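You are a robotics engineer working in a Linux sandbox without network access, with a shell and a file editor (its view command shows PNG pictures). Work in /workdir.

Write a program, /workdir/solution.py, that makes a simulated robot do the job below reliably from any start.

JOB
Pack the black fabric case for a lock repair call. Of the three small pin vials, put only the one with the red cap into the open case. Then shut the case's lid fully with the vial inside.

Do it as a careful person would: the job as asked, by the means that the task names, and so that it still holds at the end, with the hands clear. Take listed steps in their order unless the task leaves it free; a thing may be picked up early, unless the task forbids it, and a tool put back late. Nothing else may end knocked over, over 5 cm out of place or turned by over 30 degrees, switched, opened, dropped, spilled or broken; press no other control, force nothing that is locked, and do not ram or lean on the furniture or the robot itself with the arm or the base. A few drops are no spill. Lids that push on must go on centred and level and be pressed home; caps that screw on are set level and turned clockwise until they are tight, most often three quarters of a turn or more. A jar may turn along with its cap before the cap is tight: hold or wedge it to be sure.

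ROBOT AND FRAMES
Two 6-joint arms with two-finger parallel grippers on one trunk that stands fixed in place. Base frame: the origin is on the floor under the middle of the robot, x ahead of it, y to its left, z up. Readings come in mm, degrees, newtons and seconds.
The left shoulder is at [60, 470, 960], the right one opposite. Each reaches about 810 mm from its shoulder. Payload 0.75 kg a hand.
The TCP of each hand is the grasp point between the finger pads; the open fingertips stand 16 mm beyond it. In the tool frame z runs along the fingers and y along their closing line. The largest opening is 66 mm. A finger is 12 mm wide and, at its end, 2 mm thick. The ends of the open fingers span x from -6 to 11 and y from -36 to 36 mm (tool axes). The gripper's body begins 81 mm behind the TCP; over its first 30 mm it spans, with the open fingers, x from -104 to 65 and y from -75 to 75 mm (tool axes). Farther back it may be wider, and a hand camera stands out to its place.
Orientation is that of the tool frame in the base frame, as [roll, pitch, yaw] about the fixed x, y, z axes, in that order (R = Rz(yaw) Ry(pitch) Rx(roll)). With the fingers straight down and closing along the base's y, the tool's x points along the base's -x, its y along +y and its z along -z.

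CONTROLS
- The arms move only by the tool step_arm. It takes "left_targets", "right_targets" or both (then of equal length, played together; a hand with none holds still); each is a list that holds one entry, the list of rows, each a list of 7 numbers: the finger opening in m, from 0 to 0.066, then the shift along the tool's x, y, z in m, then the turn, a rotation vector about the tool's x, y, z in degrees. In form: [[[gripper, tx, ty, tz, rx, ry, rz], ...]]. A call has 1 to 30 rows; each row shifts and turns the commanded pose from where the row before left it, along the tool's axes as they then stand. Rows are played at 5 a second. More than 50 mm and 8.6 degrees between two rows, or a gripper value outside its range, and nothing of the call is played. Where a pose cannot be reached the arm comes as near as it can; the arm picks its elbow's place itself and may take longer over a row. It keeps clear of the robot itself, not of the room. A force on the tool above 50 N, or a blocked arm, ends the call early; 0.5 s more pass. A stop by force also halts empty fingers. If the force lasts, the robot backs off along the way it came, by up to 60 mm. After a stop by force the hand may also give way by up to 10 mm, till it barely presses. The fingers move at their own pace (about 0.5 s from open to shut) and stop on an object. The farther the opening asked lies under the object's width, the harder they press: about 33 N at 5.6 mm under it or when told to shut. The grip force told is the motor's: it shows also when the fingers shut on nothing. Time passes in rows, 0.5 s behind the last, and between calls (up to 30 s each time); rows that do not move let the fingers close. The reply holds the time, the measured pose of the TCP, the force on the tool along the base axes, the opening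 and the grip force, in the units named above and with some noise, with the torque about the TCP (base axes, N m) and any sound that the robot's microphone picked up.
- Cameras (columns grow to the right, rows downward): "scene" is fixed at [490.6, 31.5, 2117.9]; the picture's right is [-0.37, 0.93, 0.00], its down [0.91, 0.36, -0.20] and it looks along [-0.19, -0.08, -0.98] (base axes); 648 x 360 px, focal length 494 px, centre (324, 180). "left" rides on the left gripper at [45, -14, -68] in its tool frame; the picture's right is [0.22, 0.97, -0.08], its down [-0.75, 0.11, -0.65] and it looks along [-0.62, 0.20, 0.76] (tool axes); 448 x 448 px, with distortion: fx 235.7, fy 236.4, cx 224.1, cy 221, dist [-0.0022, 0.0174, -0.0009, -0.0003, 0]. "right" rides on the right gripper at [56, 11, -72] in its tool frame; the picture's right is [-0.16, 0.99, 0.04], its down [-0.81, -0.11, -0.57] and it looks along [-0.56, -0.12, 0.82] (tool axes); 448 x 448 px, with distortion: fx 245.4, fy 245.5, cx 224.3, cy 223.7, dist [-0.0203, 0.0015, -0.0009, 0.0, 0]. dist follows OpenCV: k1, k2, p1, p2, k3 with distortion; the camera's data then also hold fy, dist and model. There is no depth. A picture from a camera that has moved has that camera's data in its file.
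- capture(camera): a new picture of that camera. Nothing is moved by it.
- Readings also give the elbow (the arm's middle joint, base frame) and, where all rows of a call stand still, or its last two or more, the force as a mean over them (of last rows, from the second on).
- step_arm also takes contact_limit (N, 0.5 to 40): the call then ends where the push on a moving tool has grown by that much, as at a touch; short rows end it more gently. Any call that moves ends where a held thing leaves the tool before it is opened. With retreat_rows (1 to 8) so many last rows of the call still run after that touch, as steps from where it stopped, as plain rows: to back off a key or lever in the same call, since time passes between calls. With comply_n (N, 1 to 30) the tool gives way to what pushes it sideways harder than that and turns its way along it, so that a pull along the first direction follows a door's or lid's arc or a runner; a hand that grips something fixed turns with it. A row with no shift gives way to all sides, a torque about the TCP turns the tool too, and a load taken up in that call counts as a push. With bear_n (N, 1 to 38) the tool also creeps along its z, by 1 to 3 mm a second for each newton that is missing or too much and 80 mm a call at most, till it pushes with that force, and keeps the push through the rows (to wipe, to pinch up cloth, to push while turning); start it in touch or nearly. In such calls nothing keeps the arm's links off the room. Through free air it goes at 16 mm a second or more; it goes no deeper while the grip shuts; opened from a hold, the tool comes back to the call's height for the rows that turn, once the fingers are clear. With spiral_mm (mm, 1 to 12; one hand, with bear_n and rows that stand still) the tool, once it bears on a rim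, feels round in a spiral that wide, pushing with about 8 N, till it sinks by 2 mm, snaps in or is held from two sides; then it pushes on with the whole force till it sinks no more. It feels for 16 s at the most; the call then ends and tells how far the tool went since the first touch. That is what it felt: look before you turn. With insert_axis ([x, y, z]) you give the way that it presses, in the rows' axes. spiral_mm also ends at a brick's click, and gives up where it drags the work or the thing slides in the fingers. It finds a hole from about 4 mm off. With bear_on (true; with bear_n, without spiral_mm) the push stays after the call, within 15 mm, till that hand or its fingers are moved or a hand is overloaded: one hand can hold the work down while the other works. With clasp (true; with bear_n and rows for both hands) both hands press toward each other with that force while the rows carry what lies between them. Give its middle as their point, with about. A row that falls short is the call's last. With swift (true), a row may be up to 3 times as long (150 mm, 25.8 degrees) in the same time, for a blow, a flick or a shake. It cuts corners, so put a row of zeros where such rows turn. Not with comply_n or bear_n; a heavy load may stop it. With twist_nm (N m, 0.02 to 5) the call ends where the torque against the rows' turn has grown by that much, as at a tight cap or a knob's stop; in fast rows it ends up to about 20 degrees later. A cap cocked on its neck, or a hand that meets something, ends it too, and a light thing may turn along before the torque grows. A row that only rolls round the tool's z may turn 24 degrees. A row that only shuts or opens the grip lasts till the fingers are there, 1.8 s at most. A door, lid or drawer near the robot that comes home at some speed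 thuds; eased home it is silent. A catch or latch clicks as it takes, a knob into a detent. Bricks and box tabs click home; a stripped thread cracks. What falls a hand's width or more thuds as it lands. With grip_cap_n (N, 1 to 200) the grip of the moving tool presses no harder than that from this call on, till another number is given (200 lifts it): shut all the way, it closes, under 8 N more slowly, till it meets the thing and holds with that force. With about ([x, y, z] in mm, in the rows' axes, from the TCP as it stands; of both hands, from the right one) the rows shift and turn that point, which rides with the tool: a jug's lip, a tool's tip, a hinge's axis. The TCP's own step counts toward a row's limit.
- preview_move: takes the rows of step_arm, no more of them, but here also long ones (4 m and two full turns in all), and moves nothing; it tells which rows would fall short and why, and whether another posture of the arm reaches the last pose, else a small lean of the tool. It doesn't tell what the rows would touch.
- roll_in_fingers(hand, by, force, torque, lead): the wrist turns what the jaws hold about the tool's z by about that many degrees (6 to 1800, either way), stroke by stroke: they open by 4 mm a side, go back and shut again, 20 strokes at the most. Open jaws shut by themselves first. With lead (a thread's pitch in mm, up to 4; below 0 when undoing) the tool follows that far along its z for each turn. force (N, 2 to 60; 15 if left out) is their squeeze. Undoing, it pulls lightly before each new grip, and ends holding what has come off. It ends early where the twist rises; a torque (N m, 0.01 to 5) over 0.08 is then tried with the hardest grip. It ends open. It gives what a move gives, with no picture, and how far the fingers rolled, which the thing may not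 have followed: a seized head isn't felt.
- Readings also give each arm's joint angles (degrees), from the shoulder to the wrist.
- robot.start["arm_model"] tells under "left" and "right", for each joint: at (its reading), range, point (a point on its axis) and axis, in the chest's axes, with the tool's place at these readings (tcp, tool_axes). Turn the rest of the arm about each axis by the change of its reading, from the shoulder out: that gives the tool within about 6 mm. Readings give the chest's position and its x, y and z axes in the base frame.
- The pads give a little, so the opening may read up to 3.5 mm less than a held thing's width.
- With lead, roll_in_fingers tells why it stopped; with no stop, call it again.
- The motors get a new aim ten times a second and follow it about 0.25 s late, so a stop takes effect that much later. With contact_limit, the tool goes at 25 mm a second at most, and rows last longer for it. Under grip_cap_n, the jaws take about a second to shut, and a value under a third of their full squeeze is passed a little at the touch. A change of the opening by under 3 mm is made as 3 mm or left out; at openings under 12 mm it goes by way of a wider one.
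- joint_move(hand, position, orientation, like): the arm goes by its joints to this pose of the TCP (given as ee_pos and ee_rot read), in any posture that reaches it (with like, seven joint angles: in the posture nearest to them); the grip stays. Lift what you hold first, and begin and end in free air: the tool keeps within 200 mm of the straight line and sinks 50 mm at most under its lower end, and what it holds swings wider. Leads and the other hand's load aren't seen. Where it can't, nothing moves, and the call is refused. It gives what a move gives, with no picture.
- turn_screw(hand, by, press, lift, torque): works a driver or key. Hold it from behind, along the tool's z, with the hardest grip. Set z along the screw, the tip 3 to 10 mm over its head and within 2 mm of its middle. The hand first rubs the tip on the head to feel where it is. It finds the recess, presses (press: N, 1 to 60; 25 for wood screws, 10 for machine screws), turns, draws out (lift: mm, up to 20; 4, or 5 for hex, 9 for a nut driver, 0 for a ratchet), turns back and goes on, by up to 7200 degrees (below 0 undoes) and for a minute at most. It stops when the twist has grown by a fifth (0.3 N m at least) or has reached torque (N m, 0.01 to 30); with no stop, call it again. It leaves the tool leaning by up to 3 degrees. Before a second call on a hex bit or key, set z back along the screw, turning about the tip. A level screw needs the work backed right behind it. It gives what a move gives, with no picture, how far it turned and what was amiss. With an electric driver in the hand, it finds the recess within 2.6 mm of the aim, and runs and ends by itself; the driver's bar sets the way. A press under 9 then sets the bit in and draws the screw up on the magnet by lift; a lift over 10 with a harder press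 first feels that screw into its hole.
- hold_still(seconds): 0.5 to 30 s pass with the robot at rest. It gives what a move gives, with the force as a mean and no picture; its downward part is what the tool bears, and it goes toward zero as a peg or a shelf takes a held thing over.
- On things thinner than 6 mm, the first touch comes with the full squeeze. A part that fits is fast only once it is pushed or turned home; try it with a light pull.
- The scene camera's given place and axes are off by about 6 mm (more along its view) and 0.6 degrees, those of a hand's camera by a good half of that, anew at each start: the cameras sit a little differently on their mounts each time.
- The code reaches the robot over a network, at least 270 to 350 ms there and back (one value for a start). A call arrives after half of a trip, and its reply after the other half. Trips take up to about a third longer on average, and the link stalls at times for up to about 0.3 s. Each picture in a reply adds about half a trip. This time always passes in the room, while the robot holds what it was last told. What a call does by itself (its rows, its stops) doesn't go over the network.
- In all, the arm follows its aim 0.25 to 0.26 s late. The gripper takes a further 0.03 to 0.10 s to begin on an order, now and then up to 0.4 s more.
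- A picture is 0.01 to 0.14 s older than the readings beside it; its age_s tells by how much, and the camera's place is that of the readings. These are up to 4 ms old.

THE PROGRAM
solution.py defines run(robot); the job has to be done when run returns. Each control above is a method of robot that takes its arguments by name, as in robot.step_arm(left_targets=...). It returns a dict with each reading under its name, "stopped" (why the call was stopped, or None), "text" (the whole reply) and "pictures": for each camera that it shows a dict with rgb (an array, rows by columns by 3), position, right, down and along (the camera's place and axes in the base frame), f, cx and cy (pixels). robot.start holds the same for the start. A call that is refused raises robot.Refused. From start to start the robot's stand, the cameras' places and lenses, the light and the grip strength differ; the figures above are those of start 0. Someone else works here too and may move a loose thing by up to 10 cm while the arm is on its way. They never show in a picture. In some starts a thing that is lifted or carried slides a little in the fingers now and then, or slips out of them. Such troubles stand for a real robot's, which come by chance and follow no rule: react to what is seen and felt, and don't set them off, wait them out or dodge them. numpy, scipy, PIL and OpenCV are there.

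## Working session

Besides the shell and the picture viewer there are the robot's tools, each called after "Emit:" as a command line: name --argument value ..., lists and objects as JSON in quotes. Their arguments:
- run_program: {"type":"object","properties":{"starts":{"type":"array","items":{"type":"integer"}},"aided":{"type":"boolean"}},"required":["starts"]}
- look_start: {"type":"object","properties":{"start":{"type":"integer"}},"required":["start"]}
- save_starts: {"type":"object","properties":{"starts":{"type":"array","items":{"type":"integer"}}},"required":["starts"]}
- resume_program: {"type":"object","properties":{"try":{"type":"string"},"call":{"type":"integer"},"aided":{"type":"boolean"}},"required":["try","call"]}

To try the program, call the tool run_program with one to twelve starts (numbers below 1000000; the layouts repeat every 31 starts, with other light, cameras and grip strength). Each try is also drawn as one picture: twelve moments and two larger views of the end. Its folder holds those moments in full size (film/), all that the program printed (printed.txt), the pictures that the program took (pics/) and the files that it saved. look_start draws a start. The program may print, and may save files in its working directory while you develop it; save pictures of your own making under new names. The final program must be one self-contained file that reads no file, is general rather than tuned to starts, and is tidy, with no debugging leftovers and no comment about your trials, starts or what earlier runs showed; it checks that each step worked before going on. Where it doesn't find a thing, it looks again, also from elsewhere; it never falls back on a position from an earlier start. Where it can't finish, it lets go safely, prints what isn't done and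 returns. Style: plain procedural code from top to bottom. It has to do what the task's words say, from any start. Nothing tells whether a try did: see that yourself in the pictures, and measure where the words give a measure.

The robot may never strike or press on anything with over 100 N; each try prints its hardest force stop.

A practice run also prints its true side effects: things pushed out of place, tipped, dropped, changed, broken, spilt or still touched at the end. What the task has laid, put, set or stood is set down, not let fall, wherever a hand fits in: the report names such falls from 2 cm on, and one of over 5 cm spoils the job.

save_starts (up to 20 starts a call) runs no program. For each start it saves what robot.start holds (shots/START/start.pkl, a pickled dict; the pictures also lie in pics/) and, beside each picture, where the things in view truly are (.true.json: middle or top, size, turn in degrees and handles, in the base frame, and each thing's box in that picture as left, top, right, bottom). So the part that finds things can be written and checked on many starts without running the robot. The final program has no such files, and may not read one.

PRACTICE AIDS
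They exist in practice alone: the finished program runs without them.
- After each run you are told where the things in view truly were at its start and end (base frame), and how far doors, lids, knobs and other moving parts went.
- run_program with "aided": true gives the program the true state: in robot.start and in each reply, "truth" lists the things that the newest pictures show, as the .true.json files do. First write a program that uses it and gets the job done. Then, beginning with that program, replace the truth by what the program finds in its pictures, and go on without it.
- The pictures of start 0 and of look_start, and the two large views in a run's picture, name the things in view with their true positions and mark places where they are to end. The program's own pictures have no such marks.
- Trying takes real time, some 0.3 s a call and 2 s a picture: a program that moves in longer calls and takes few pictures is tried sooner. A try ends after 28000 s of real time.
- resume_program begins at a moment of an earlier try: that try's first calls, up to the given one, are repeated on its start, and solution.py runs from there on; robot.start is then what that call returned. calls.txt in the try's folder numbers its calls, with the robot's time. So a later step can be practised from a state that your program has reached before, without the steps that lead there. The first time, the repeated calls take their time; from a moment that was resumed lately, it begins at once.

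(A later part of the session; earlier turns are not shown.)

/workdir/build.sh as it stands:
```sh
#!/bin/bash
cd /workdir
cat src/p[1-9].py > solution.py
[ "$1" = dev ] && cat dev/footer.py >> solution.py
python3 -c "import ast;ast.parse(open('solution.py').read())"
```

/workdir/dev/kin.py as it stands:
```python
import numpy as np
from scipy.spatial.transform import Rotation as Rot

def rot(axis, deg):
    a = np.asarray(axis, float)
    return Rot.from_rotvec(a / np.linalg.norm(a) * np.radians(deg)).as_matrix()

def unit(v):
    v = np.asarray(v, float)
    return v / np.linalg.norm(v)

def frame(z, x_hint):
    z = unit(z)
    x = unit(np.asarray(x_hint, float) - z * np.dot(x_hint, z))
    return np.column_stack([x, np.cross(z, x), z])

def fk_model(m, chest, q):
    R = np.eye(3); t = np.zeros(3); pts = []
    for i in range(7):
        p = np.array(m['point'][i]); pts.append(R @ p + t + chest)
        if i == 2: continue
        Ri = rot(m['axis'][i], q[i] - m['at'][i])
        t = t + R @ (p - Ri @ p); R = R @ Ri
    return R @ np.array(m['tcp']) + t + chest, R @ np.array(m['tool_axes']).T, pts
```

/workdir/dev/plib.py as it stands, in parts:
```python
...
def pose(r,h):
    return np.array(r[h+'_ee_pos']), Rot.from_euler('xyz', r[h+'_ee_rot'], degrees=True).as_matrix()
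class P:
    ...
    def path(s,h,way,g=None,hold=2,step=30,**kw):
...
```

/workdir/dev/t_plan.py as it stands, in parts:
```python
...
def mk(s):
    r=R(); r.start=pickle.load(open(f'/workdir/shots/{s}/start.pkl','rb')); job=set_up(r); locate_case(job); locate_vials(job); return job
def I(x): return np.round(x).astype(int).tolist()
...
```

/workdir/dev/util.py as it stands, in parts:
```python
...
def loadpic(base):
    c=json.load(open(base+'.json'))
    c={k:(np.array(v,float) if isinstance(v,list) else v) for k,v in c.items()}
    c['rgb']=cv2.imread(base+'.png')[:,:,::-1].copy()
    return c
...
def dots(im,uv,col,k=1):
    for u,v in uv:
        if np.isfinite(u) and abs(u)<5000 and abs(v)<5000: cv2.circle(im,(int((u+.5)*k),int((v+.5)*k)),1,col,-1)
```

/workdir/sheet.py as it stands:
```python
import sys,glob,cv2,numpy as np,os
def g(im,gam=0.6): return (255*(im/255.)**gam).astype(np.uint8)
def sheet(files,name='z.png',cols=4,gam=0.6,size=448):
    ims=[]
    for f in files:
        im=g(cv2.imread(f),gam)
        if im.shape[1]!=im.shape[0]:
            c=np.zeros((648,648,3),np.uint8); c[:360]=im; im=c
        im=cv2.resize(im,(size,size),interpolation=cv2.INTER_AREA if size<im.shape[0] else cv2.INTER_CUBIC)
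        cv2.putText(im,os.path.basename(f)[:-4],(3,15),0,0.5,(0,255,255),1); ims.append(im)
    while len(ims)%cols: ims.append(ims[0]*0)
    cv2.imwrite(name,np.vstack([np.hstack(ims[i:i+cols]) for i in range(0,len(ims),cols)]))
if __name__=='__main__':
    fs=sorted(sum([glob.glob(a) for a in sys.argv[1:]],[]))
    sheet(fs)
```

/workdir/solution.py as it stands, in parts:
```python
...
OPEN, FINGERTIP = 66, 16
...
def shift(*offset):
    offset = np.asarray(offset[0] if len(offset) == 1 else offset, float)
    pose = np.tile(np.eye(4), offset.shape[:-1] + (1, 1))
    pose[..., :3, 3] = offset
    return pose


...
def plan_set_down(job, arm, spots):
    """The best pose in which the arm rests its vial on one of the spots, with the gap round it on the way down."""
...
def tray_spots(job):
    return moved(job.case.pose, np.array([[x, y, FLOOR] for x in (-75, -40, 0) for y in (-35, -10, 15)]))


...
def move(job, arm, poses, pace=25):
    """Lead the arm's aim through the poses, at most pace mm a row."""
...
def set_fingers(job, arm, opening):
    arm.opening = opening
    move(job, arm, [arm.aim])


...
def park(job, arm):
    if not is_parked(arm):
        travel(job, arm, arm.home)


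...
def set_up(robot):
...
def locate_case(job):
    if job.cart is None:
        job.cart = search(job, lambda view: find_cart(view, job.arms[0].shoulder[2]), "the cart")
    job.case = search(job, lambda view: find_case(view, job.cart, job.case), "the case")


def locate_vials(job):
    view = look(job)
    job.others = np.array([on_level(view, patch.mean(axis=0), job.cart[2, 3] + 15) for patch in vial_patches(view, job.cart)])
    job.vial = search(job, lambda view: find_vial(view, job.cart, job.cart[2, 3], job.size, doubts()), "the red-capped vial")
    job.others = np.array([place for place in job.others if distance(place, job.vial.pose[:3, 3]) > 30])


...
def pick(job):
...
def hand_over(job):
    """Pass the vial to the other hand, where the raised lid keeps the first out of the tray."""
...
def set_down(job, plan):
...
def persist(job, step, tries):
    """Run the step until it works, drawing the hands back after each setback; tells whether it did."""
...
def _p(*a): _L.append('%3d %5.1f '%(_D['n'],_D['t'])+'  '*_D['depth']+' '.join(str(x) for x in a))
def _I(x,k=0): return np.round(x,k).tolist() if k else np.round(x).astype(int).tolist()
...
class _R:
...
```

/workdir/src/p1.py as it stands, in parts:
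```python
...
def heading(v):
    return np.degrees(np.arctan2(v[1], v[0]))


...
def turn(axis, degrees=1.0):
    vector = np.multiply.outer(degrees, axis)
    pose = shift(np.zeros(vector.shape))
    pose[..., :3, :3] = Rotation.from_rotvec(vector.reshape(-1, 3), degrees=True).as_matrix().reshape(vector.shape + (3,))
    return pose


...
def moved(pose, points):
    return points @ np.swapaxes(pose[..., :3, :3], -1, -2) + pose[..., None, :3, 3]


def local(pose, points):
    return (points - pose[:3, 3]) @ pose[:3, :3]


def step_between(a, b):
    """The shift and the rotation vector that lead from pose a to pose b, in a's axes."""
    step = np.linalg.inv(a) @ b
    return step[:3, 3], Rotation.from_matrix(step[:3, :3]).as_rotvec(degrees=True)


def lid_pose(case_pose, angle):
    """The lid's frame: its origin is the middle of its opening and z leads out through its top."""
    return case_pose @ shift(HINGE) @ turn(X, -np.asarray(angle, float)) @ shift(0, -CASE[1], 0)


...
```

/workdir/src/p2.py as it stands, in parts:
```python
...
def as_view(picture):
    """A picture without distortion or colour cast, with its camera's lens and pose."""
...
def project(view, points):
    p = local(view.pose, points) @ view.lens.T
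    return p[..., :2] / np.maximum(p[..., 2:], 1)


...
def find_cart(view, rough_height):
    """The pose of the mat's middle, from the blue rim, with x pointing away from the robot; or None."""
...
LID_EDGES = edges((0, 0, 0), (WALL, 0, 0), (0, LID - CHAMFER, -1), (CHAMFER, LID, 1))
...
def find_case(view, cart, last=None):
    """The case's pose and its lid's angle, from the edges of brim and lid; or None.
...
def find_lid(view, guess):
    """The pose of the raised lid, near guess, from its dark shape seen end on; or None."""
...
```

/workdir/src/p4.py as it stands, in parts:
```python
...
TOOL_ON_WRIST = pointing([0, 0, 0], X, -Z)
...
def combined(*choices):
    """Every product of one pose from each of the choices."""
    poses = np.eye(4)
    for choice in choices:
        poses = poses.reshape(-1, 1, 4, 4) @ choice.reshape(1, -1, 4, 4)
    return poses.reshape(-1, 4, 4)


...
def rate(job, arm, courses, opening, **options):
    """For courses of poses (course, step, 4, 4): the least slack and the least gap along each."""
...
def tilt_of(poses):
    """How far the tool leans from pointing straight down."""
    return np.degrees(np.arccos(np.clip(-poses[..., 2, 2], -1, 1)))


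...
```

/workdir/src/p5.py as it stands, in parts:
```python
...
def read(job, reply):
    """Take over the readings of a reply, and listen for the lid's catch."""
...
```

View /workdir/runs/014_start16/film.png

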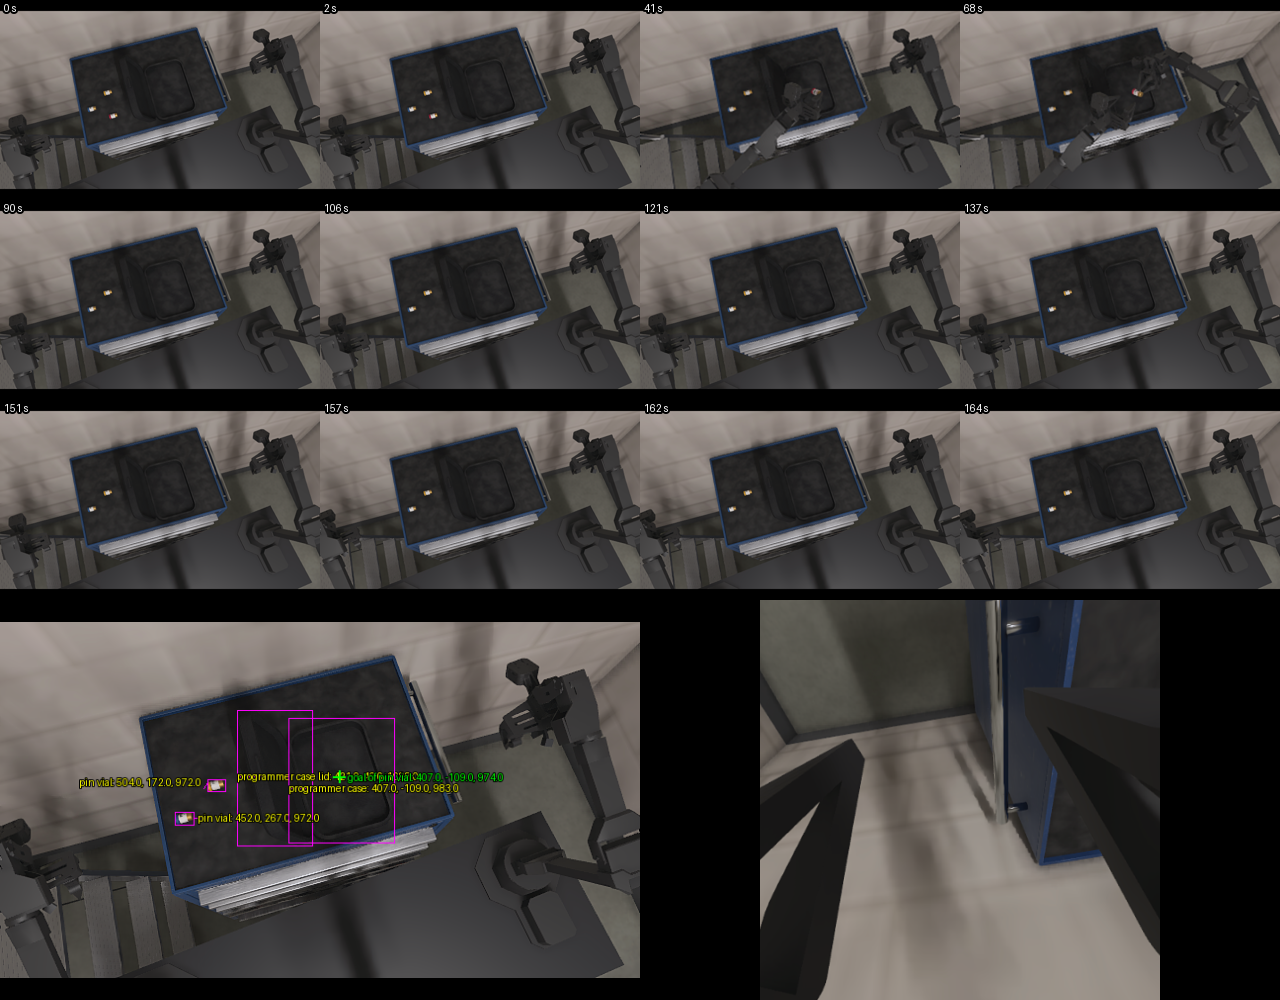

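```bash
cd /workdir && grep -v "  move " runs/014_start82/dbg.txt | sed 's/  */ /g; s/, /,/g' | cut -c1-170 | sed -n '5,62p'; grep -B3 -A3 "slipped" runs/014_start82/dbg.txt | sed 's/  */ /g; s/, /,/g' | cut -c1-250
```

```text
 4 0.0 plan_pick {'arm': 'left','grip': [3,-7,0],'pose': [628,236,979],'start': [622,258,1044],'gap': 39.0,'worth': 76.2,'ease': 11.7}
 4 0.0 > park right
 8 12.8 sight_vial [637,208,976] in tool [4.8,36.5,77.3] axis [-0.13,-0.99,0.02] size 21.4 43.5 misfit 3.3 [] cam [-0.5,3.2,3.0] true [634.0,207.0,976.0] [22.0,44.0] tilt
 10 17.1 settle err [-0.0,-0.1,-0.4]
 11 17.1 sight_vial [634,214,970] in tool [-3.5,-3.9,46.0] axis [-0.13,-0.99,0.02] size 21.3 42.8 misfit 4.7 [] cam [-0.5,3.2,3.4] true [634.0,207.0,976.0] [22.0,44.0] ti
 13 21.1 settle err [0.9,-1.9,0.5]
 15 26.8 bear_down l 3N [631.9,215.9,982.7] tilt 30 low 951 w 65.9 F[10,-3,15] 
 16 26.8 sight_vial [639,215,977] in tool [2.5,-3.3,8.6] axis [-0.13,-0.99,0.03] size 20.0 40.3 misfit 5.6 [] cam [0.3,3.3,3.8] true [634.0,207.0,976.0] [22.0,44.0] tilt 
 18 32.3 SETBACK the vial slipped out of the fingers
 18 32.3 > draw_back left
 20 36.6 > park left
 22 45.1 > draw_back right
 22 45.1 > pack_vial
 23 45.1 locate_case case [494,-30,964] -38 lid 110 fit [1.18,1.18,1.18,0.99,1.18] [([554.0,24.0,1009.0],110.0)]
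 25 45.1 locate_vials vial [624,254,978] [0.62,0.79,-0.02] true [625.0,229.0,976.0] [22.0,44.0] tilt 90 others [[724,154,979],[721,254,979]]
 25 45.1 > pick
 25 45.1 plan_pick {'arm': 'left','grip': [7,2,0],'pose': [625,252,985],'start': [605,293,1055],'gap': 44.4,'worth': 75.5,'ease': 9.0}
 25 45.1 > park right
 29 57.2 sight_vial [623,233,982] in tool [-21.7,-37.6,92.5] axis [0.2,0.98,-0.03] size 19.7 41.8 misfit 2.9 [] cam [-0.2,3.3,2.6] true [625.0,229.0,976.0] [22.0,44.0] ti
 30 60.6 settle err [0.2,-0.1,1.0]
 31 60.6 sight_vial [619,235,977] in tool [10.3,-1.0,48.3] axis [0.23,0.97,0.01] size 19.8 40.9 misfit 5.4 [] cam [-0.4,3.1,3.2] true [625.0,229.0,976.0] [22.0,44.0] tilt
 34 66.1 settle err [-0.7,0.6,-3.3]
 36 71.8 bear_down l 3N [621.5,233.5,987.1] tilt 21 low 958 w 65.7 F[11,-3,15] 
 37 71.8 sight_vial [622,238,976] in tool [6.4,4.2,9.4] axis [0.28,0.96,0.0] size 18.9 40.2 misfit 9.5 [] cam [-0.2,3.3,2.7] true [625.0,229.0,976.0] [22.0,44.0] tilt 90
 39 77.0 plan_set_down {'pose': [438,32,991],'gap': 30.6,'ease': 13.8}
 39 77.0 > set_down
 42 88.1 check_case_unmoved case [494,-30,964] -38 lid 110 fit [1.07,1.07,1.07,1.07,1.07] [([554.0,24.0,1009.0],110.0)]
 43 90.5 settle err [-0.4,0.2,-2.9]
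 46 99.1 bear_down l 3N [440.3,31.0,996.8] tilt 27 low 941 w 43.1 F[10,-13,17] 
 49 104.9 > park left
 52 115.4 locate_case case [493,-30,964] -38 lid 110 fit [1.19,1.19,1.19,1.18,1.19] [([554.0,24.0,1009.0],110.0)]
 54 115.4 locate_vials vial [438,33,979] [-0.62,-0.78,-0.04] true [442.0,10.0,988.0] [22.0,44.0] tilt 90 others [[724,154,979],[722,254,979]]
 54 115.4 > shut_lid
 55 115.4 locate_case case [493,-30,964] -38 lid 110 fit [1.18,1.18,1.18,1.0,1.18] [([554.0,24.0,1009.0],110.0)]
 55 115.4 > swing_lid
 55 115.4 plan_lid_grip {'arm': 'left','grip': [-122,-30,18],'start': [447,227,1161],'worth': 27.6,'ease': 12.9,'gap': 40.3}
 59 128.4 check_case_unmoved case [493,-30,964] -38 lid 110 fit [1.19,1.19,1.19,0.99,1.19] [([554.0,24.0,1009.0],110.0)]
 60 128.4 SETBACK the hand's camera doesn't show the lid
 60 128.4 > draw_back left
 61 131.4 > park left
 63 139.9 > draw_back right
 63 139.9 > shut_lid
 64 139.9 locate_case case [493,-30,964] -38 lid 110 fit [1.17,1.17,1.17,0.98,1.17] [([554.0,24.0,1009.0],110.0)]
 64 139.9 > swing_lid
 64 139.9 plan_lid_grip {'arm': 'left','grip': [-122,-30,18],'start': [447,227,1161],'worth': 19.6,'ease': 12.9,'gap': 40.3}
 68 150.7 check_case_unmoved case [493,-30,964] -38 lid 110 fit [1.19,1.17,1.19,0.98,1.19] [([554.0,24.0,1009.0],110.0)]
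 69 150.7 sight_lid fit 0.51 [-10.6,22.1,-2.4,4.4,0.2,2.2] cam [-0.3,3.3,2.8] [([554.0,24.0,1009.0],110.0)]
 71 155.5 settle err [0.1,-0.5,-1.3]
 72 155.5 sight_lid fit 0.51 [-4.0,5.1,-2.7,-0.5,-0.5,1.3] cam [-0.3,3.3,2.8] [([554.0,24.0,1009.0],110.0)]
 73 157.8 settle err [-1.0,0.4,0.7]
 74 160.0 settle err [-1.8,0.3,-0.8]
 79 178.7 > park left
 82 187.4 locate_case case [502,-24,964] -39 lid 39 fit [0.69,0.58,0.6,0.38,0.25,0.6,0.59,0.53,0.56,0.7,0.28] [([561.0,27.0,1009.0],45.7)]
 82 187.4 SETBACK the lid still stands open
 82 187.4 > draw_back left
 82 187.4 > draw_back right
 82 187.4 > shut_lid
 83 187.4 locate_case case [502,-24,964] -39 lid 39 fit [0.68,0.57,0.58,0.37,0.67,0.6,0.62,0.55,0.67,0.58,0.35] [([561.0,27.0,1009.0],45.7)]
 15 26.8 bear_down l 3N [631.9,215.9,982.7] tilt 30 low 951 w 65.9 F[10,-3,15] 
 16 26.8 sight_vial [639,215,977] in tool [2.5,-3.3,8.6] axis [-0.13,-0.99,0.03] size 20.0 40.3 misfit 5.6 [] cam [0.3,3.3,3.8] true [634.0,207.0,976.0] [22.0,44.0] tilt 90
 17 29.1 move l [632.3,216.0,981.1] lag [1,0,-2] w 45.0 F[-1,0,6] 
 18 32.3 SETBACK the vial slipped out of the fingers
 18 32.3 > draw_back left
 19 34.2 move l [627.9,237.1,1011.1] lag [0,0,-1] w 65.9 F[4,-1,1] stopped in row 9 (left hand): the held thing left the tool; the commanded pose is now the measured one
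 20 36.6 move l [607.6,250.9,1046.0] lag [2,-2,-19] w 65.9 F[6,-4,-5] 
```

View /workdir/runs/014_start82/film.png

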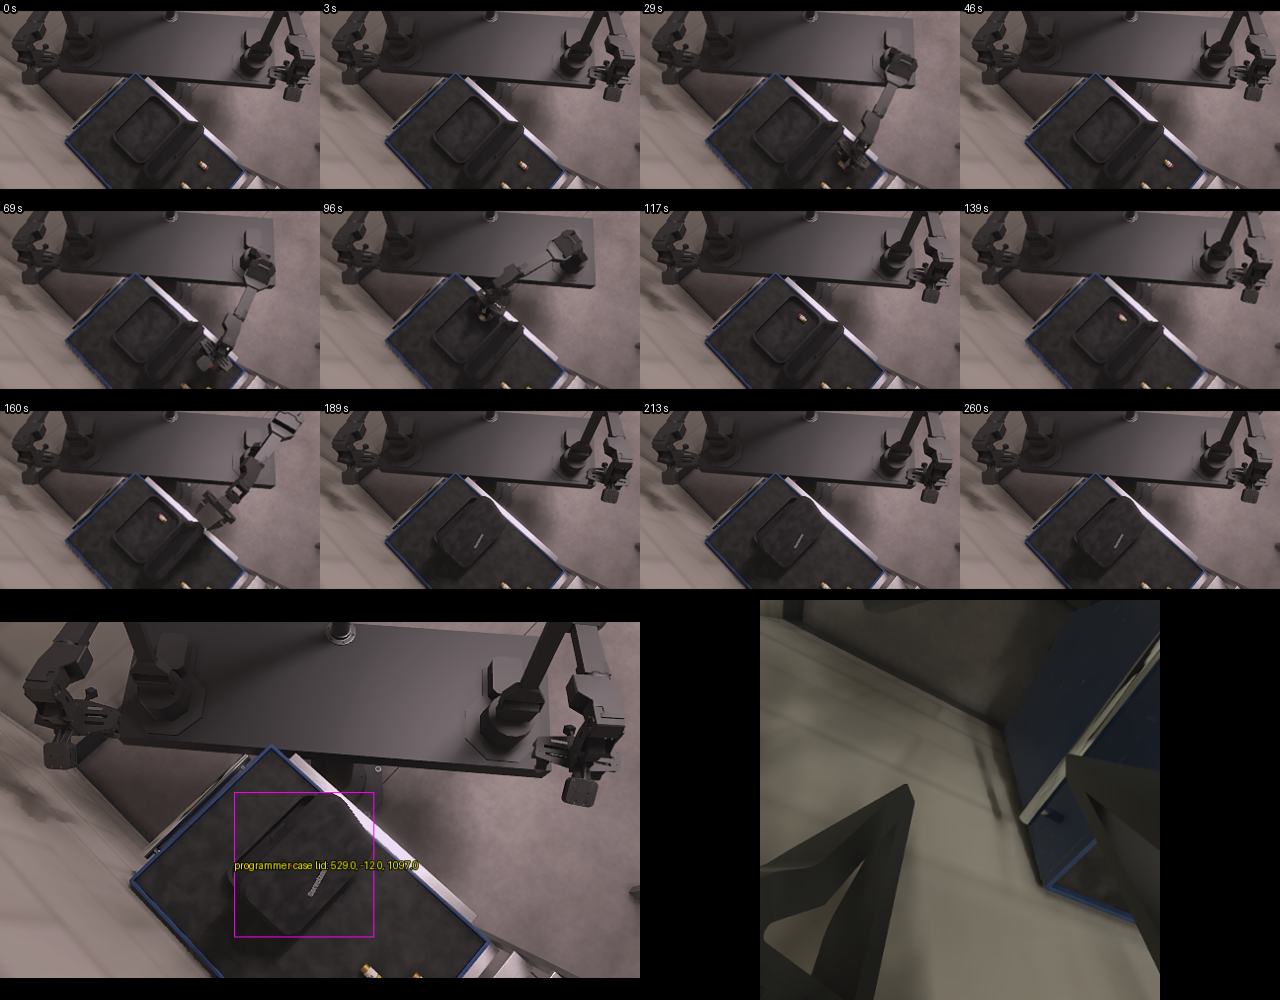

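```bash
cd /workdir && ls runs/014_start82/pics | grep "left.png" | tr '\n' ' '; python3 -c "
from sheet import *
import glob
fs=sorted(glob.glob('runs/014_start82/pics/*_left.png'))[-6:]
sheet(fs,cols=3,size=400)"; sed -n '/^ 74 /,/^ 82 /p' runs/014_start82/dbg.txt | sed 's/  */ /g; s/, /,/g' | cut -c1-170
```

```text
000_left.png 009_left.png 013_left.png 019_left.png 036_left.png 038_left.png 046_left.png 075_left.png 086_left.png 089_left.png 109_left.png 119_left.png 128_left.png  74 160.0 move l [481.8,177.6,1147.6] lag [-7,4,-14] w 65.9 F[-13,8,-6] 
 74 160.0 settle err [-1.8,0.3,-0.8]
 75 161.7 move l [481.9,176.9,1148.3] lag [-7,4,-13] w 38.6 F[-13,9,1] 
 77 170.2 move l [396.6,66.1,1135.2] lag [-6,1,-15] w 38.0 F[-2,10,-4] 
 78 171.9 move l [396.9,66.6,1136.5] lag [-6,2,-14] w 65.9 F[-5,15,-6] 
 79 178.7 move l [322.8,78.5,1088.9] lag [-2,-4,-23] w 65.9 F[6,-18,0] 
 79 178.7 > park left
 81 187.4 move l [297.7,471.1,1136.0] lag [-2,2,-22] w 65.9 F[3,1,-9] 
 82 187.4 locate_case case [502,-24,964] -39 lid 39 fit [0.69,0.58,0.6,0.38,0.25,0.6,0.59,0.53,0.56,0.7,0.28] [([561.0,27.0,1009.0],45.7)]
```

View /workdir/z.png

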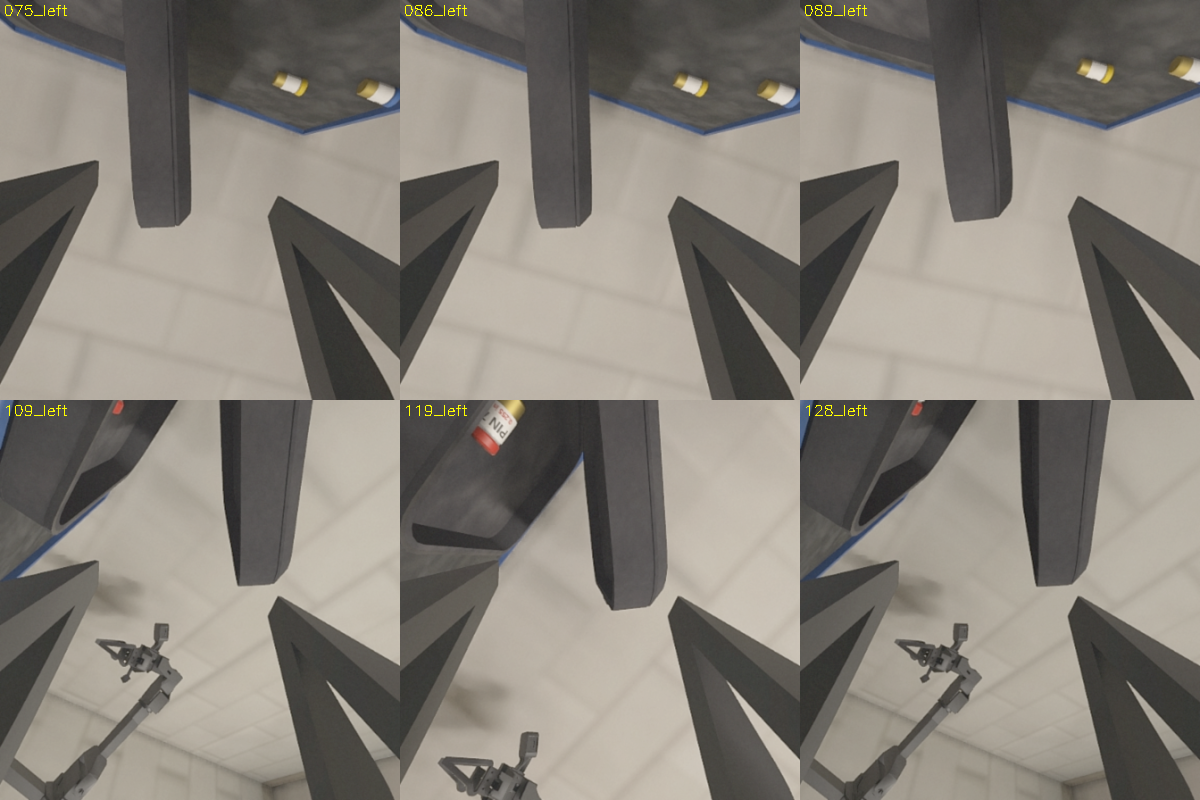

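```bash
cd /workdir && cat > dev/t_lid3.py <<'EOF'
import sys,time,pickle,glob,re,ast; sys.path.insert(0,'/workdir/dev')
import util as U
exec(''.join(open(f'/workdir/src/p{i}.py').read() for i in (1,2,3)))
ims=[]
for run,n,lid in (('014_start82','075_left',110),('014_start82','089_left',110),('014_start82','109_left',39),('014_start82','119_left',39),('014_start2',None,None),('014_start6',None,None)):
    d=f'/workdir/runs/{run}/pics/'
    sv=as_view(U.loadpic(d+'000_scene')); cart=find_cart(sv,960); case=find_case(sv,cart)
    f=d+n if n else sorted(glob.glob(d+'*_left.png'))[-2][:-4]
    g0=lid_pose(case.pose,lid or case.lid)
    v=as_view(U.loadpic(f)); t=time.time(); L=find_lid(v,g0)
    print(run,f[-9:],round(find_lid.last[0],2),find_lid.last[1].round(1),round(time.time()-t,1))
    im=np.clip(255*(v.rgb/255)**.5,0,255).astype(np.uint8)[:,:,::-1].copy()
    U.dots(im,project(v,moved(g0,LID_EDGES.points)),(0,0,255))
    if L is not None: U.dots(im,project(v,moved(L,LID_EDGES.points)),(0,255,255)); print('   ',local(g0,moved(L,np.array([[-122,-22,18.]]))[0]).round(1),step_between(g0,L)[1].round(1),'eye',local(L,v.pose[:3,3]).round())
    ims.append(im[:330])
cv2.imwrite('/workdir/z.png',np.vstack([np.hstack(ims[:3]),np.hstack(ims[3:])]))
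EOF
python3 dev/t_lid3.py
```

```text
014_start82 /075_left 0.47 [-10.5  -6.7 -19.1   4.8  -1.9   2.4] 0.2
014_start82 /089_left 0.46 [-13.3  11.6 -20.5   0.2   2.1  -0.3] 0.2
014_start82 /109_left 0.22 [-45.8  -1.4 -22.8  -1.6   0.8   2.6] 0.2
014_start82 /119_left 0.37 [-42.4 -32.7  -3.6   3.3   0.7   1.1] 0.2
014_start2 /078_left 0.82 [-46.8   6.5  -2.8   1.4   4.3  -0.5] 0.2
    [-124.7  -27.7  -27.8] [ 1.4  4.3 -0.5] eye [-277.   18.   39.]
014_start6 /069_left 1.01 [ 42.1 -17.8  24.8  -3.1  -5.6   0.6] 0.2
    [-94.4 -28.2  58.5] [-3.1 -5.6  0.6] eye [-295.   86.  -11.]
```

View /workdir/z.png

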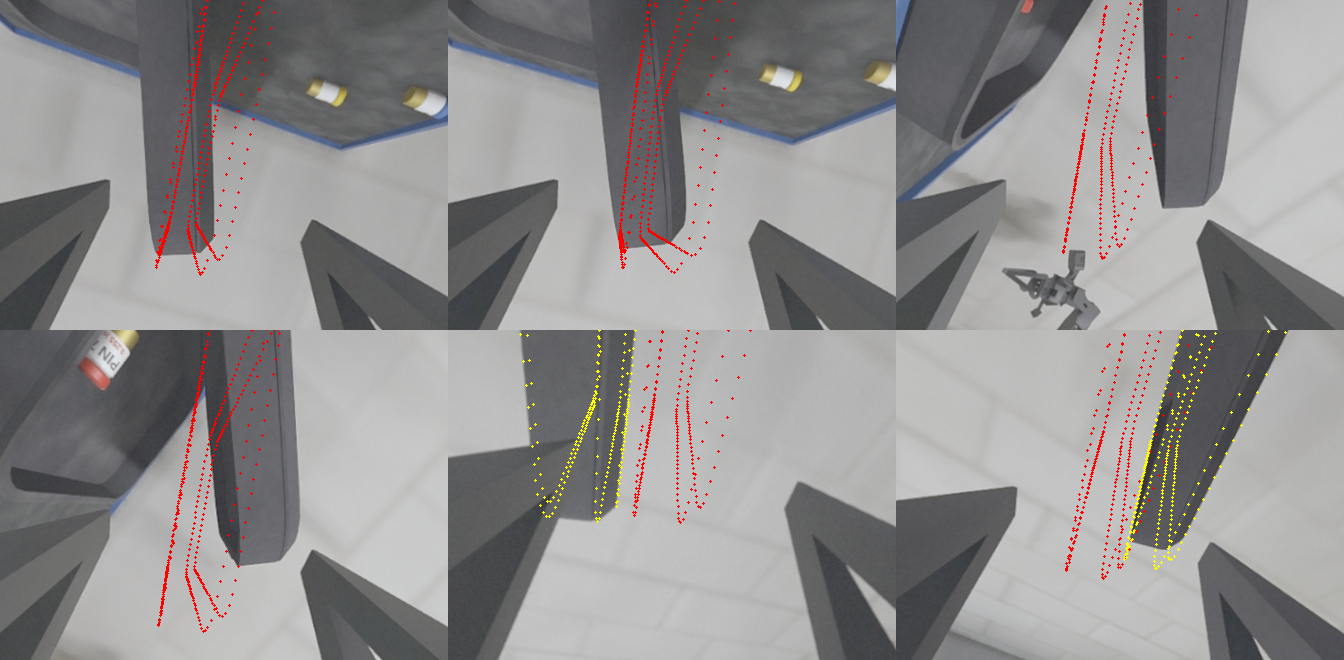

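```bash
cd /workdir && cat > dev/dropmode.py <<'EOF'

# ---- drop experiment
def run(robot):
    r=_R(robot)
    try:
        job=set_up(r); locate_case(job); locate_vials(job); pick(job); hand_over(job)
        arm=job.holder; k=int(job.case.pose[0,3])%2
        now=(arm.pose@np.linalg.inv(job.grip))[:3,3]
        goal=moved(job.case.pose,np.array([[-20,0,280.]]))[0]
        move(job,arm,[shift(goal-now)@arm.aim]); job.holder=None; set_fingers(job,arm,OPEN); r.hold_still(seconds=2); park(job,arm)
        locate_case(job); locate_vials(job); print('landed',_I(local(job.case.pose,job.vial.pose[:3,3])),_I(job.vial.pose[:3,2],1),'repick',k)
        if k:
            pick(job); set_down(job,plan_set_down(job,job.holder,tray_spots(job)))
        persist(job,shut_lid,3)
    except Exception as e:
        _p(_tb.format_exc()); print('EXC',repr(e))
    open('dbg.txt','w').write('\n'.join(_L)+'\n')
EOF
./build.sh dev && cat dev/dropmode.py >> solution.py
```

```text
(no output)
```

Emit:
run_program --starts '[4,5,8,9]' --aided true

```text
start 4: the program ran to its end; ended at 144 s after 67 calls; force stops 0; side effects: vial was dropped, not set down; pin vial was let fall 25 cm into its place; picture: runs/015_start4/film.png
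truly, at the start (base frame, mm): pin vial middle [416.0, 179.0, 980.0], turned -6.0 degrees; programmer case top [435.0, -114.0, 981.0], turned -6.0 degrees; programmer case lid middle [451.0, 31.0, 1101.0], turned to 104.1 degrees (shut 0.0, open 110.0); pin vial middle [485.0, 263.0, 980.0], turned -6.0 degrees; programmer case middle [435.0, -114.0, 990.0], turned -6.0 degrees; pin vial middle [536.0, 167.0, 980.0], turned -6.0 degrees
truly, at the end (base frame, mm): programmer case lid middle [432.0, -116.0, 1037.0], turned to -0.0 degrees (shut 0.0, open 110.0); pin vial middle [485.0, 263.0, 980.0], turned -6.0 degrees; programmer case middle [432.0, -116.0, 990.0], turned -6.0 degrees; pin vial middle [536.0, 167.0, 980.0], turned -6.0 degrees
truly, parts that move: programmer case lid turns from 0 (shut) to 110 (open) degrees: 104.1 at the start, -0 to 105.4 on the way, -0 at the end; top tool cabinet drawer slides from 0 (shut) to 375 (open) mm: 0 at the start, 0 to 0 on the way, 0 at the end; second tool cabinet drawer slides from 0 (shut) to 375 (open) mm: 0 at the start, 0 to 0 on the way, 0 at the end; third tool cabinet drawer slides from 0 (shut) to 375 (open) mm: 0 at the start, 0 to 0 on the way, 0 at the end
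landed [-10, 26, 15] [-0.9, -0.4, 0.0] repick 0

start 5: the program ran to its end; ended at 201 s after 86 calls; force stops 0; side effects: none; picture: runs/015_start5/film.png
truly, at the start (base frame, mm): pin vial middle [446.0, 187.0, 979.0], turned 1.0 degrees; programmer case top [503.0, -102.0, 981.0], turned 1.0 degrees; programmer case lid middle [499.0, 47.0, 1099.0], turned to 105.6 degrees (shut 0.0, open 110.0); pin vial middle [504.0, 279.0, 979.0], turned 1.0 degrees; pin vial middle [566.0, 190.0, 979.0], turned 1.0 degrees
truly, at the end (base frame, mm): programmer case lid middle [498.0, -97.0, 1037.0], turned to -0.0 degrees (shut 0.0, open 110.0); pin vial middle [504.0, 279.0, 979.0], turned 1.0 degrees; pin vial middle [566.0, 190.0, 979.0], turned 1.0 degrees
truly, parts that move: programmer case lid turns from 0 (shut) to 110 (open) degrees: 105.6 at the start, -0 to 110 on the way, -0 at the end; top tool cabinet drawer slides from 0 (shut) to 375 (open) mm: 0 at the start, 0 to 0 on the way, 0 at the end; second tool cabinet drawer slides from 0 (shut) to 375 (open) mm: 0 at the start, 0 to 0 on the way, 0 at the end; third tool cabinet drawer slides from 0 (shut) to 375 (open) mm: 0 at the start, 0 to 0 on the way, 0 at the end; fourth tool cabinet drawer slides from 0 (shut) to 375 (open) mm: 0 at the start, 0 to 0 on the way, 0 at the end
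landed [67, 6, 11] [0.1, 1.0, 0.0] repick 1

start 8: the program ran to its end; ended at 150 s after 69 calls; force stops 0; side effects: vial was dropped, not set down; pin vial was let fall 25 cm into its place; picture: runs/015_start8/film.png
truly, at the start (base frame, mm): pin vial middle [402.0, 228.0, 972.0], turned 6.0 degrees; programmer case top [484.0, -54.0, 973.0], turned 6.0 degrees; programmer case lid middle [467.0, 101.0, 1087.0], turned to 110.0 degrees (shut 0.0, open 110.0); pin vial middle [452.0, 325.0, 972.0], turned 6.0 degrees; pin vial middle [521.0, 242.0, 972.0], turned 6.0 degrees
truly, at the end (base frame, mm): programmer case lid middle [483.0, -58.0, 1029.0], turned to -0.0 degrees (shut 0.0, open 110.0); pin vial middle [452.0, 325.0, 972.0], turned 6.0 degrees; pin vial middle [521.0, 242.0, 972.0], turned 6.0 degrees
truly, parts that move: programmer case lid turns from 0 (shut) to 110 (open) degrees: 110 at the start, -0 to 110 on the way, -0 at the end; top tool cabinet drawer slides from 0 (shut) to 375 (open) mm: 0 at the start, 0 to 0 on the way, 0 at the end; second tool cabinet drawer slides from 0 (shut) to 375 (open) mm: 0 at the start, 0 to 0 on the way, 0 at the end; third tool cabinet drawer slides from 0 (shut) to 375 (open) mm: 0 at the start, 0 to 0 on the way, 0 at the end; fourth tool cabinet drawer slides from 0 (shut) to 375 (open) mm: 0 at the start, 0 to 0 on the way, 0 at the end
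landed [109, -60, 13] [-0.6, 0.8, 0.0] repick 0

start 9: the program ran to its end; ended at 33 s after 19 calls; force stops 0; side effects: none; picture: runs/015_start9/film.png
truly, at the start (base frame, mm): pin vial middle [404.0, 180.0, 976.0], turned 4.0 degrees; programmer case top [473.0, -108.0, 977.0], turned 4.0 degrees; programmer case lid middle [463.0, 47.0, 1091.0], turned to 110.0 degrees (shut 0.0, open 110.0); pin vial middle [457.0, 274.0, 976.0], turned 4.0 degrees; pin vial middle [523.0, 188.0, 976.0], turned 4.0 degrees; programmer case middle [473.0, -108.0, 986.0], turned 4.0 degrees
truly, at the end (base frame, mm): pin vial middle [405.0, 182.0, 976.0], turned 9.0 degrees; programmer case top [473.0, -108.0, 977.0], turned 4.0 degrees; programmer case lid middle [463.0, 47.0, 1091.0], turned to 110.0 degrees (shut 0.0, open 110.0); pin vial middle [457.0, 274.0, 976.0], turned 4.0 degrees; pin vial middle [523.0, 188.0, 976.0], turned 4.0 degrees; top tool cabinet drawer middle [438.0, -10.0, 878.0], slid to 0.0 (shut 0.0, open 375.0); programmer case middle [473.0, -108.0, 986.0], turned 4.0 degrees; second tool cabinet drawer middle [438.0, -10.0, 784.0], slid to 0.0 (shut 0.0, open 375.0); third tool cabinet drawer middle [438.0, -10.0, 691.0], slid to 0.0 (shut 0.0, open 375.0)
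truly, parts that move: programmer case lid turns from 0 (shut) to 110 (open) degrees: 110 at the start, 110 to 110 on the way, 110 at the end; top tool cabinet drawer slides from 0 (shut) to 375 (open) mm: 0 at the start, 0 to 0 on the way, 0 at the end; second tool cabinet drawer slides from 0 (shut) to 375 (open) mm: 0 at the start, 0 to 0 on the way, 0 at the end; third tool cabinet drawer slides from 0 (shut) to 375 (open) mm: 0 at the start, 0 to 0 on the way, 0 at the end; fourth tool cabinet drawer slides from 0 (shut) to 375 (open) mm: 0 at the start, 0 to 0 on the way, 0 at the end
EXC Setback('the vial slipped out of the fingers')
```

```bash
cd /workdir && grep -v "File\|\^\^" runs/015_start9/dbg.txt | sed 's/  */ /g; s/, /,/g' | cut -c1-170 | sed -n '8,22p'; tail -5 runs/015_start9/calls.txt | cut -c1-600; awk '/> pick/{f=1} /plan_set_down/{f=0} f' runs/014_start9/dbg.txt | sed 's/  */ /g; s/, /,/g' | cut -c1-125 | tail -5;  grep -h "left the tool" runs/*/dbg.txt | wc -l
```

```text
 8 12.8 sight_vial [395,166,977] in tool [28.6,-28.5,71.6] axis [-0.09,0.99,0.09] size 21.8 44.0 misfit 4.5 [] cam [1.3,4.8,-1.5] true [404.0,180.0,976.0] [22.0,44.0] til
 9 15.7 move l [402.7,166.2,1025.2] lag [2,2,3] w 66.0 F[3,-2,6] 
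 10 17.1 move l [398.5,165.1,1014.7] lag [1,1,-4] w 66.0 F[7,-6,6] 
 11 18.6 move l [397.5,165.9,1018.1] lag [-1,1,-7] w 66.0 F[-9,8,-7] 
 11 18.6 settle err [-1.9,-0.4,-3.1]
 12 18.6 sight_vial [396,167,975] in tool [1.0,0.4,42.8] axis [-0.04,1.0,0.01] size 21.8 43.6 misfit 6.0 [] cam [1.7,4.2,-3.2] true [404.0,180.0,976.0] [22.0,44.0] tilt 9
 13 20.8 move l [401.1,166.2,1006.9] lag [0,0,-1] w 66.0 F[4,-4,5] 
 14 22.3 move l [400.7,167.6,999.9] lag [0,0,-3] w 66.0 F[7,-7,5] 
 14 22.3 settle err [0.2,0.3,-1.4]
 16 28.0 bear_down l 3N [400.8,167.7,987.3] tilt 0 low 955 w 66.0 F[-5,4,2] 
 17 28.0 sight_vial [395,170,980] in tool [6.0,2.5,7.7] axis [-0.01,1.0,-0.0] size 20.7 41.6 misfit 8.5 [] cam [1.7,4.2,-3.1] true [404.0,180.0,976.0] [22.0,44.0] tilt 90
 18 30.3 move l [400.9,168.7,987.1] lag [0,1,0] w 45.1 F[-2,1,2] 
 19 32.8 SETBACK the vial slipped out of the fingers
 19 32.8 Traceback (most recent call last):
 job=set_up(r); locate_case(job); locate_vials(job); pick(job); hand_over(job)
15 25.1 s step_arm
16 28.0 s step_arm
17 28.4 s capture
18 30.3 s step_arm
19 32.8 s step_arm
 11 18.2 settle err [-1.1,-1.0,-1.7]
 13 23.9 bear_down l 3N [400.4,166.2,987.1] tilt 0 low 954 w 65.3 F[7,-8,15] 
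 14 23.9 sight_vial [395,170,979] in tool [5.3,4.2,8.0] axis [-0.01,1.0,0.01] size 20.4 41.3 misfit 8.3 [] cam [1.4,4.8,-2.1]
 15 26.2 move l [400.8,166.2,986.3] lag [1,-1,-1] w 44.6 F[8,-8,13] 
 16 29.3 move l [415.2,185.1,1056.0] lag [-2,0,-6] w 44.6 F[-17,11,-9] 
2
```

```bash
cd /workdir && cat dev/t_plan.py | head -50
```

```text
import sys,time,pickle; sys.path.insert(0,'/workdir/dev')
import util as U
exec(''.join(open(f'/workdir/src/p{i}.py').read() for i in (1,2,3,4,5,6)))
class R:
    def capture(s,camera): return s.start
def mk(s):
    r=R(); r.start=pickle.load(open(f'/workdir/shots/{s}/start.pkl','rb')); job=set_up(r); locate_case(job); locate_vials(job); return job
def I(x): return np.round(x).astype(int).tolist()
def go(job,arm,goal):
    t=time.time(); w=way_to(job,arm,goal); g=clearance(job,arm,joints_for(arm,w),arm.opening); arm.pose=goal
    return f'[{g[0]:.0f} {g.min():.0f} {g[-1]:.0f} L{np.linalg.norm(np.diff(w[:,:3,3],axis=0),axis=1).sum():.0f} {time.time()-t:.1f}s]'
if __name__=='__main__':
  for s in map(int,sys.argv[1:]) if sys.argv[1:] else range(31):
    job=mk(s); p=plan_pick(job); arm=p.arm; ends=abs(p.grip[2,1])>.9
    out=f'{s} {arm.side} ends={int(ends)} tilt {tilt_of(p.start):.0f} gap {p.gap:.0f} ease {p.ease:.0f} q{I(joints_for(arm,p.start))} '+go(job,arm,p.start)
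    job.holder=arm; job.grip=p.grip; arm.width=job.vial.length if ends else 21; arm.opening=arm.width
    t=time.time(); d=plan_set_down(job,arm,tray_spots(job)); out+=f' direct {None if d is None else round(d.gap)} {time.time()-t:.1f}s'
    if d is None or d.gap<25:
        tk=other_arm(job,arm); t=time.time(); h=plan_hand_over(job,arm,tk); take=h.offer@np.linalg.inv(job.grip)@h.grip
        out+=f'\n   over {I(local(job.case.pose,h.offer[:3,3]))} merit {h.merit:.0f} gap {h.gap:.0f} V{np.degrees(np.arccos(np.clip(h.offer[:3,2]@take[:3,2],-1,1))):.0f} {I(joints_for(arm,h.offer))} {I(joints_for(tk,take))} {time.time()-t:.1f}s '+go(job,arm,h.offer)+go(job,tk,take@shift(-75*Z))
        tk.pose=take; arm.pose=h.offer@shift(-70*Z); job.holder=tk; job.grip=h.grip; tk.width=tk.opening=20; out+=go(job,arm,arm.home); arm=tk
        d=plan_set_down(job,arm,tray_spots(job))
    out+=f'\n   down {I(local(job.case.pose,d.pose[:3,3]))} tilt {tilt_of(d.pose):.0f} gap {d.gap:.0f} {I(joints_for(arm,d.pose))} '+go(job,arm,shift(75*Z)@d.pose)
    print(out,flush=True)
```

```bash
cd /workdir && cat > dev/t_low.py <<'EOF'
exec(open('/workdir/dev/t_plan.py').read().split("if __name__")[0])
for s in (0,2,3,4,6,8,11,12,13,14,16,20):
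    job=mk(s); giver=job.arms[0]; out=f'{s:2d} {I(job.case.pose[:2,3])} '
    for x,y in ((-90,0),(-60,0),(-60,30),(-30,0),(-30,30),(0,30)):
        best=None
        for z in range(70,331,20):
            spots=moved(job.case.pose,np.array([[x,y,z]]))
            yaws=heading(spots[0]-giver.shoulder)+np.arange(-45,76,10)
            offers=combined(shift(spots),turn(Z,yaws),turn(Y,np.arange(0,71,10)),TOOL_ON_WRIST,turn(Z,np.arange(0,360,30)))
            ease,gap=rate(job,giver,offers[:,None]@shift(np.outer([0,-70],Z)),OPEN)
            ok=(ease>6)&(gap>30)
            if ok.any(): k=np.where(ok,gap,0).argmax(); best=f'{z}/t{tilt_of(offers[k]):.0f}/n{ok.sum()}'; break
        out+=f'{str(best):14s}'
    print(out,flush=True)
EOF
python3 dev/t_low.py
```

```text
 0 [431, -151] 110/t60/n2    130/t70/n2    170/t80/n2    270/t90/n1    170/t90/n1    290/t90/n1    
 2 [567, -53] 70/t60/n2     90/t60/n1     150/t70/n4    110/t70/n2    150/t90/n1    290/t90/n1    
 3 [485, -91] 90/t50/n8     110/t60/n5    130/t60/n1    130/t70/n1    130/t70/n1    190/t90/n1    
 4 [439, -115] 70/t50/n3     90/t60/n3     150/t80/n3    130/t80/n5    130/t70/n1    170/t90/n1    
 6 [500, -136] 110/t60/n2    170/t90/n7    190/t80/n1    None          None          None          
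 8 [493, -56] 70/t60/n3     90/t50/n2     110/t60/n3    110/t60/n5    110/t70/n2    110/t60/n1    
11 [398, -81] 70/t30/n19    70/t40/n13    70/t40/n3     70/t50/n4     90/t50/n5     90/t60/n5     
12 [517, -26] 70/t50/n29    70/t40/n14    70/t50/n6     70/t40/n8     70/t40/n2     70/t50/n6     
13 [531, -61] 70/t60/n1     90/t50/n2     110/t60/n2    110/t60/n3    130/t60/n2    150/t90/n1    
14 [555, -106] 90/t70/n3     130/t80/n3    230/t90/n2    None          None          None          
16 [401, -105] 70/t50/n19    70/t40/n5     90/t40/n4     70/t50/n3     90/t60/n2     70/t60/n1     
20 [490, -65] 70/t30/n69    70/t40/n45    70/t40/n41    70/t40/n39    70/t40/n18    70/t50/n16    
```

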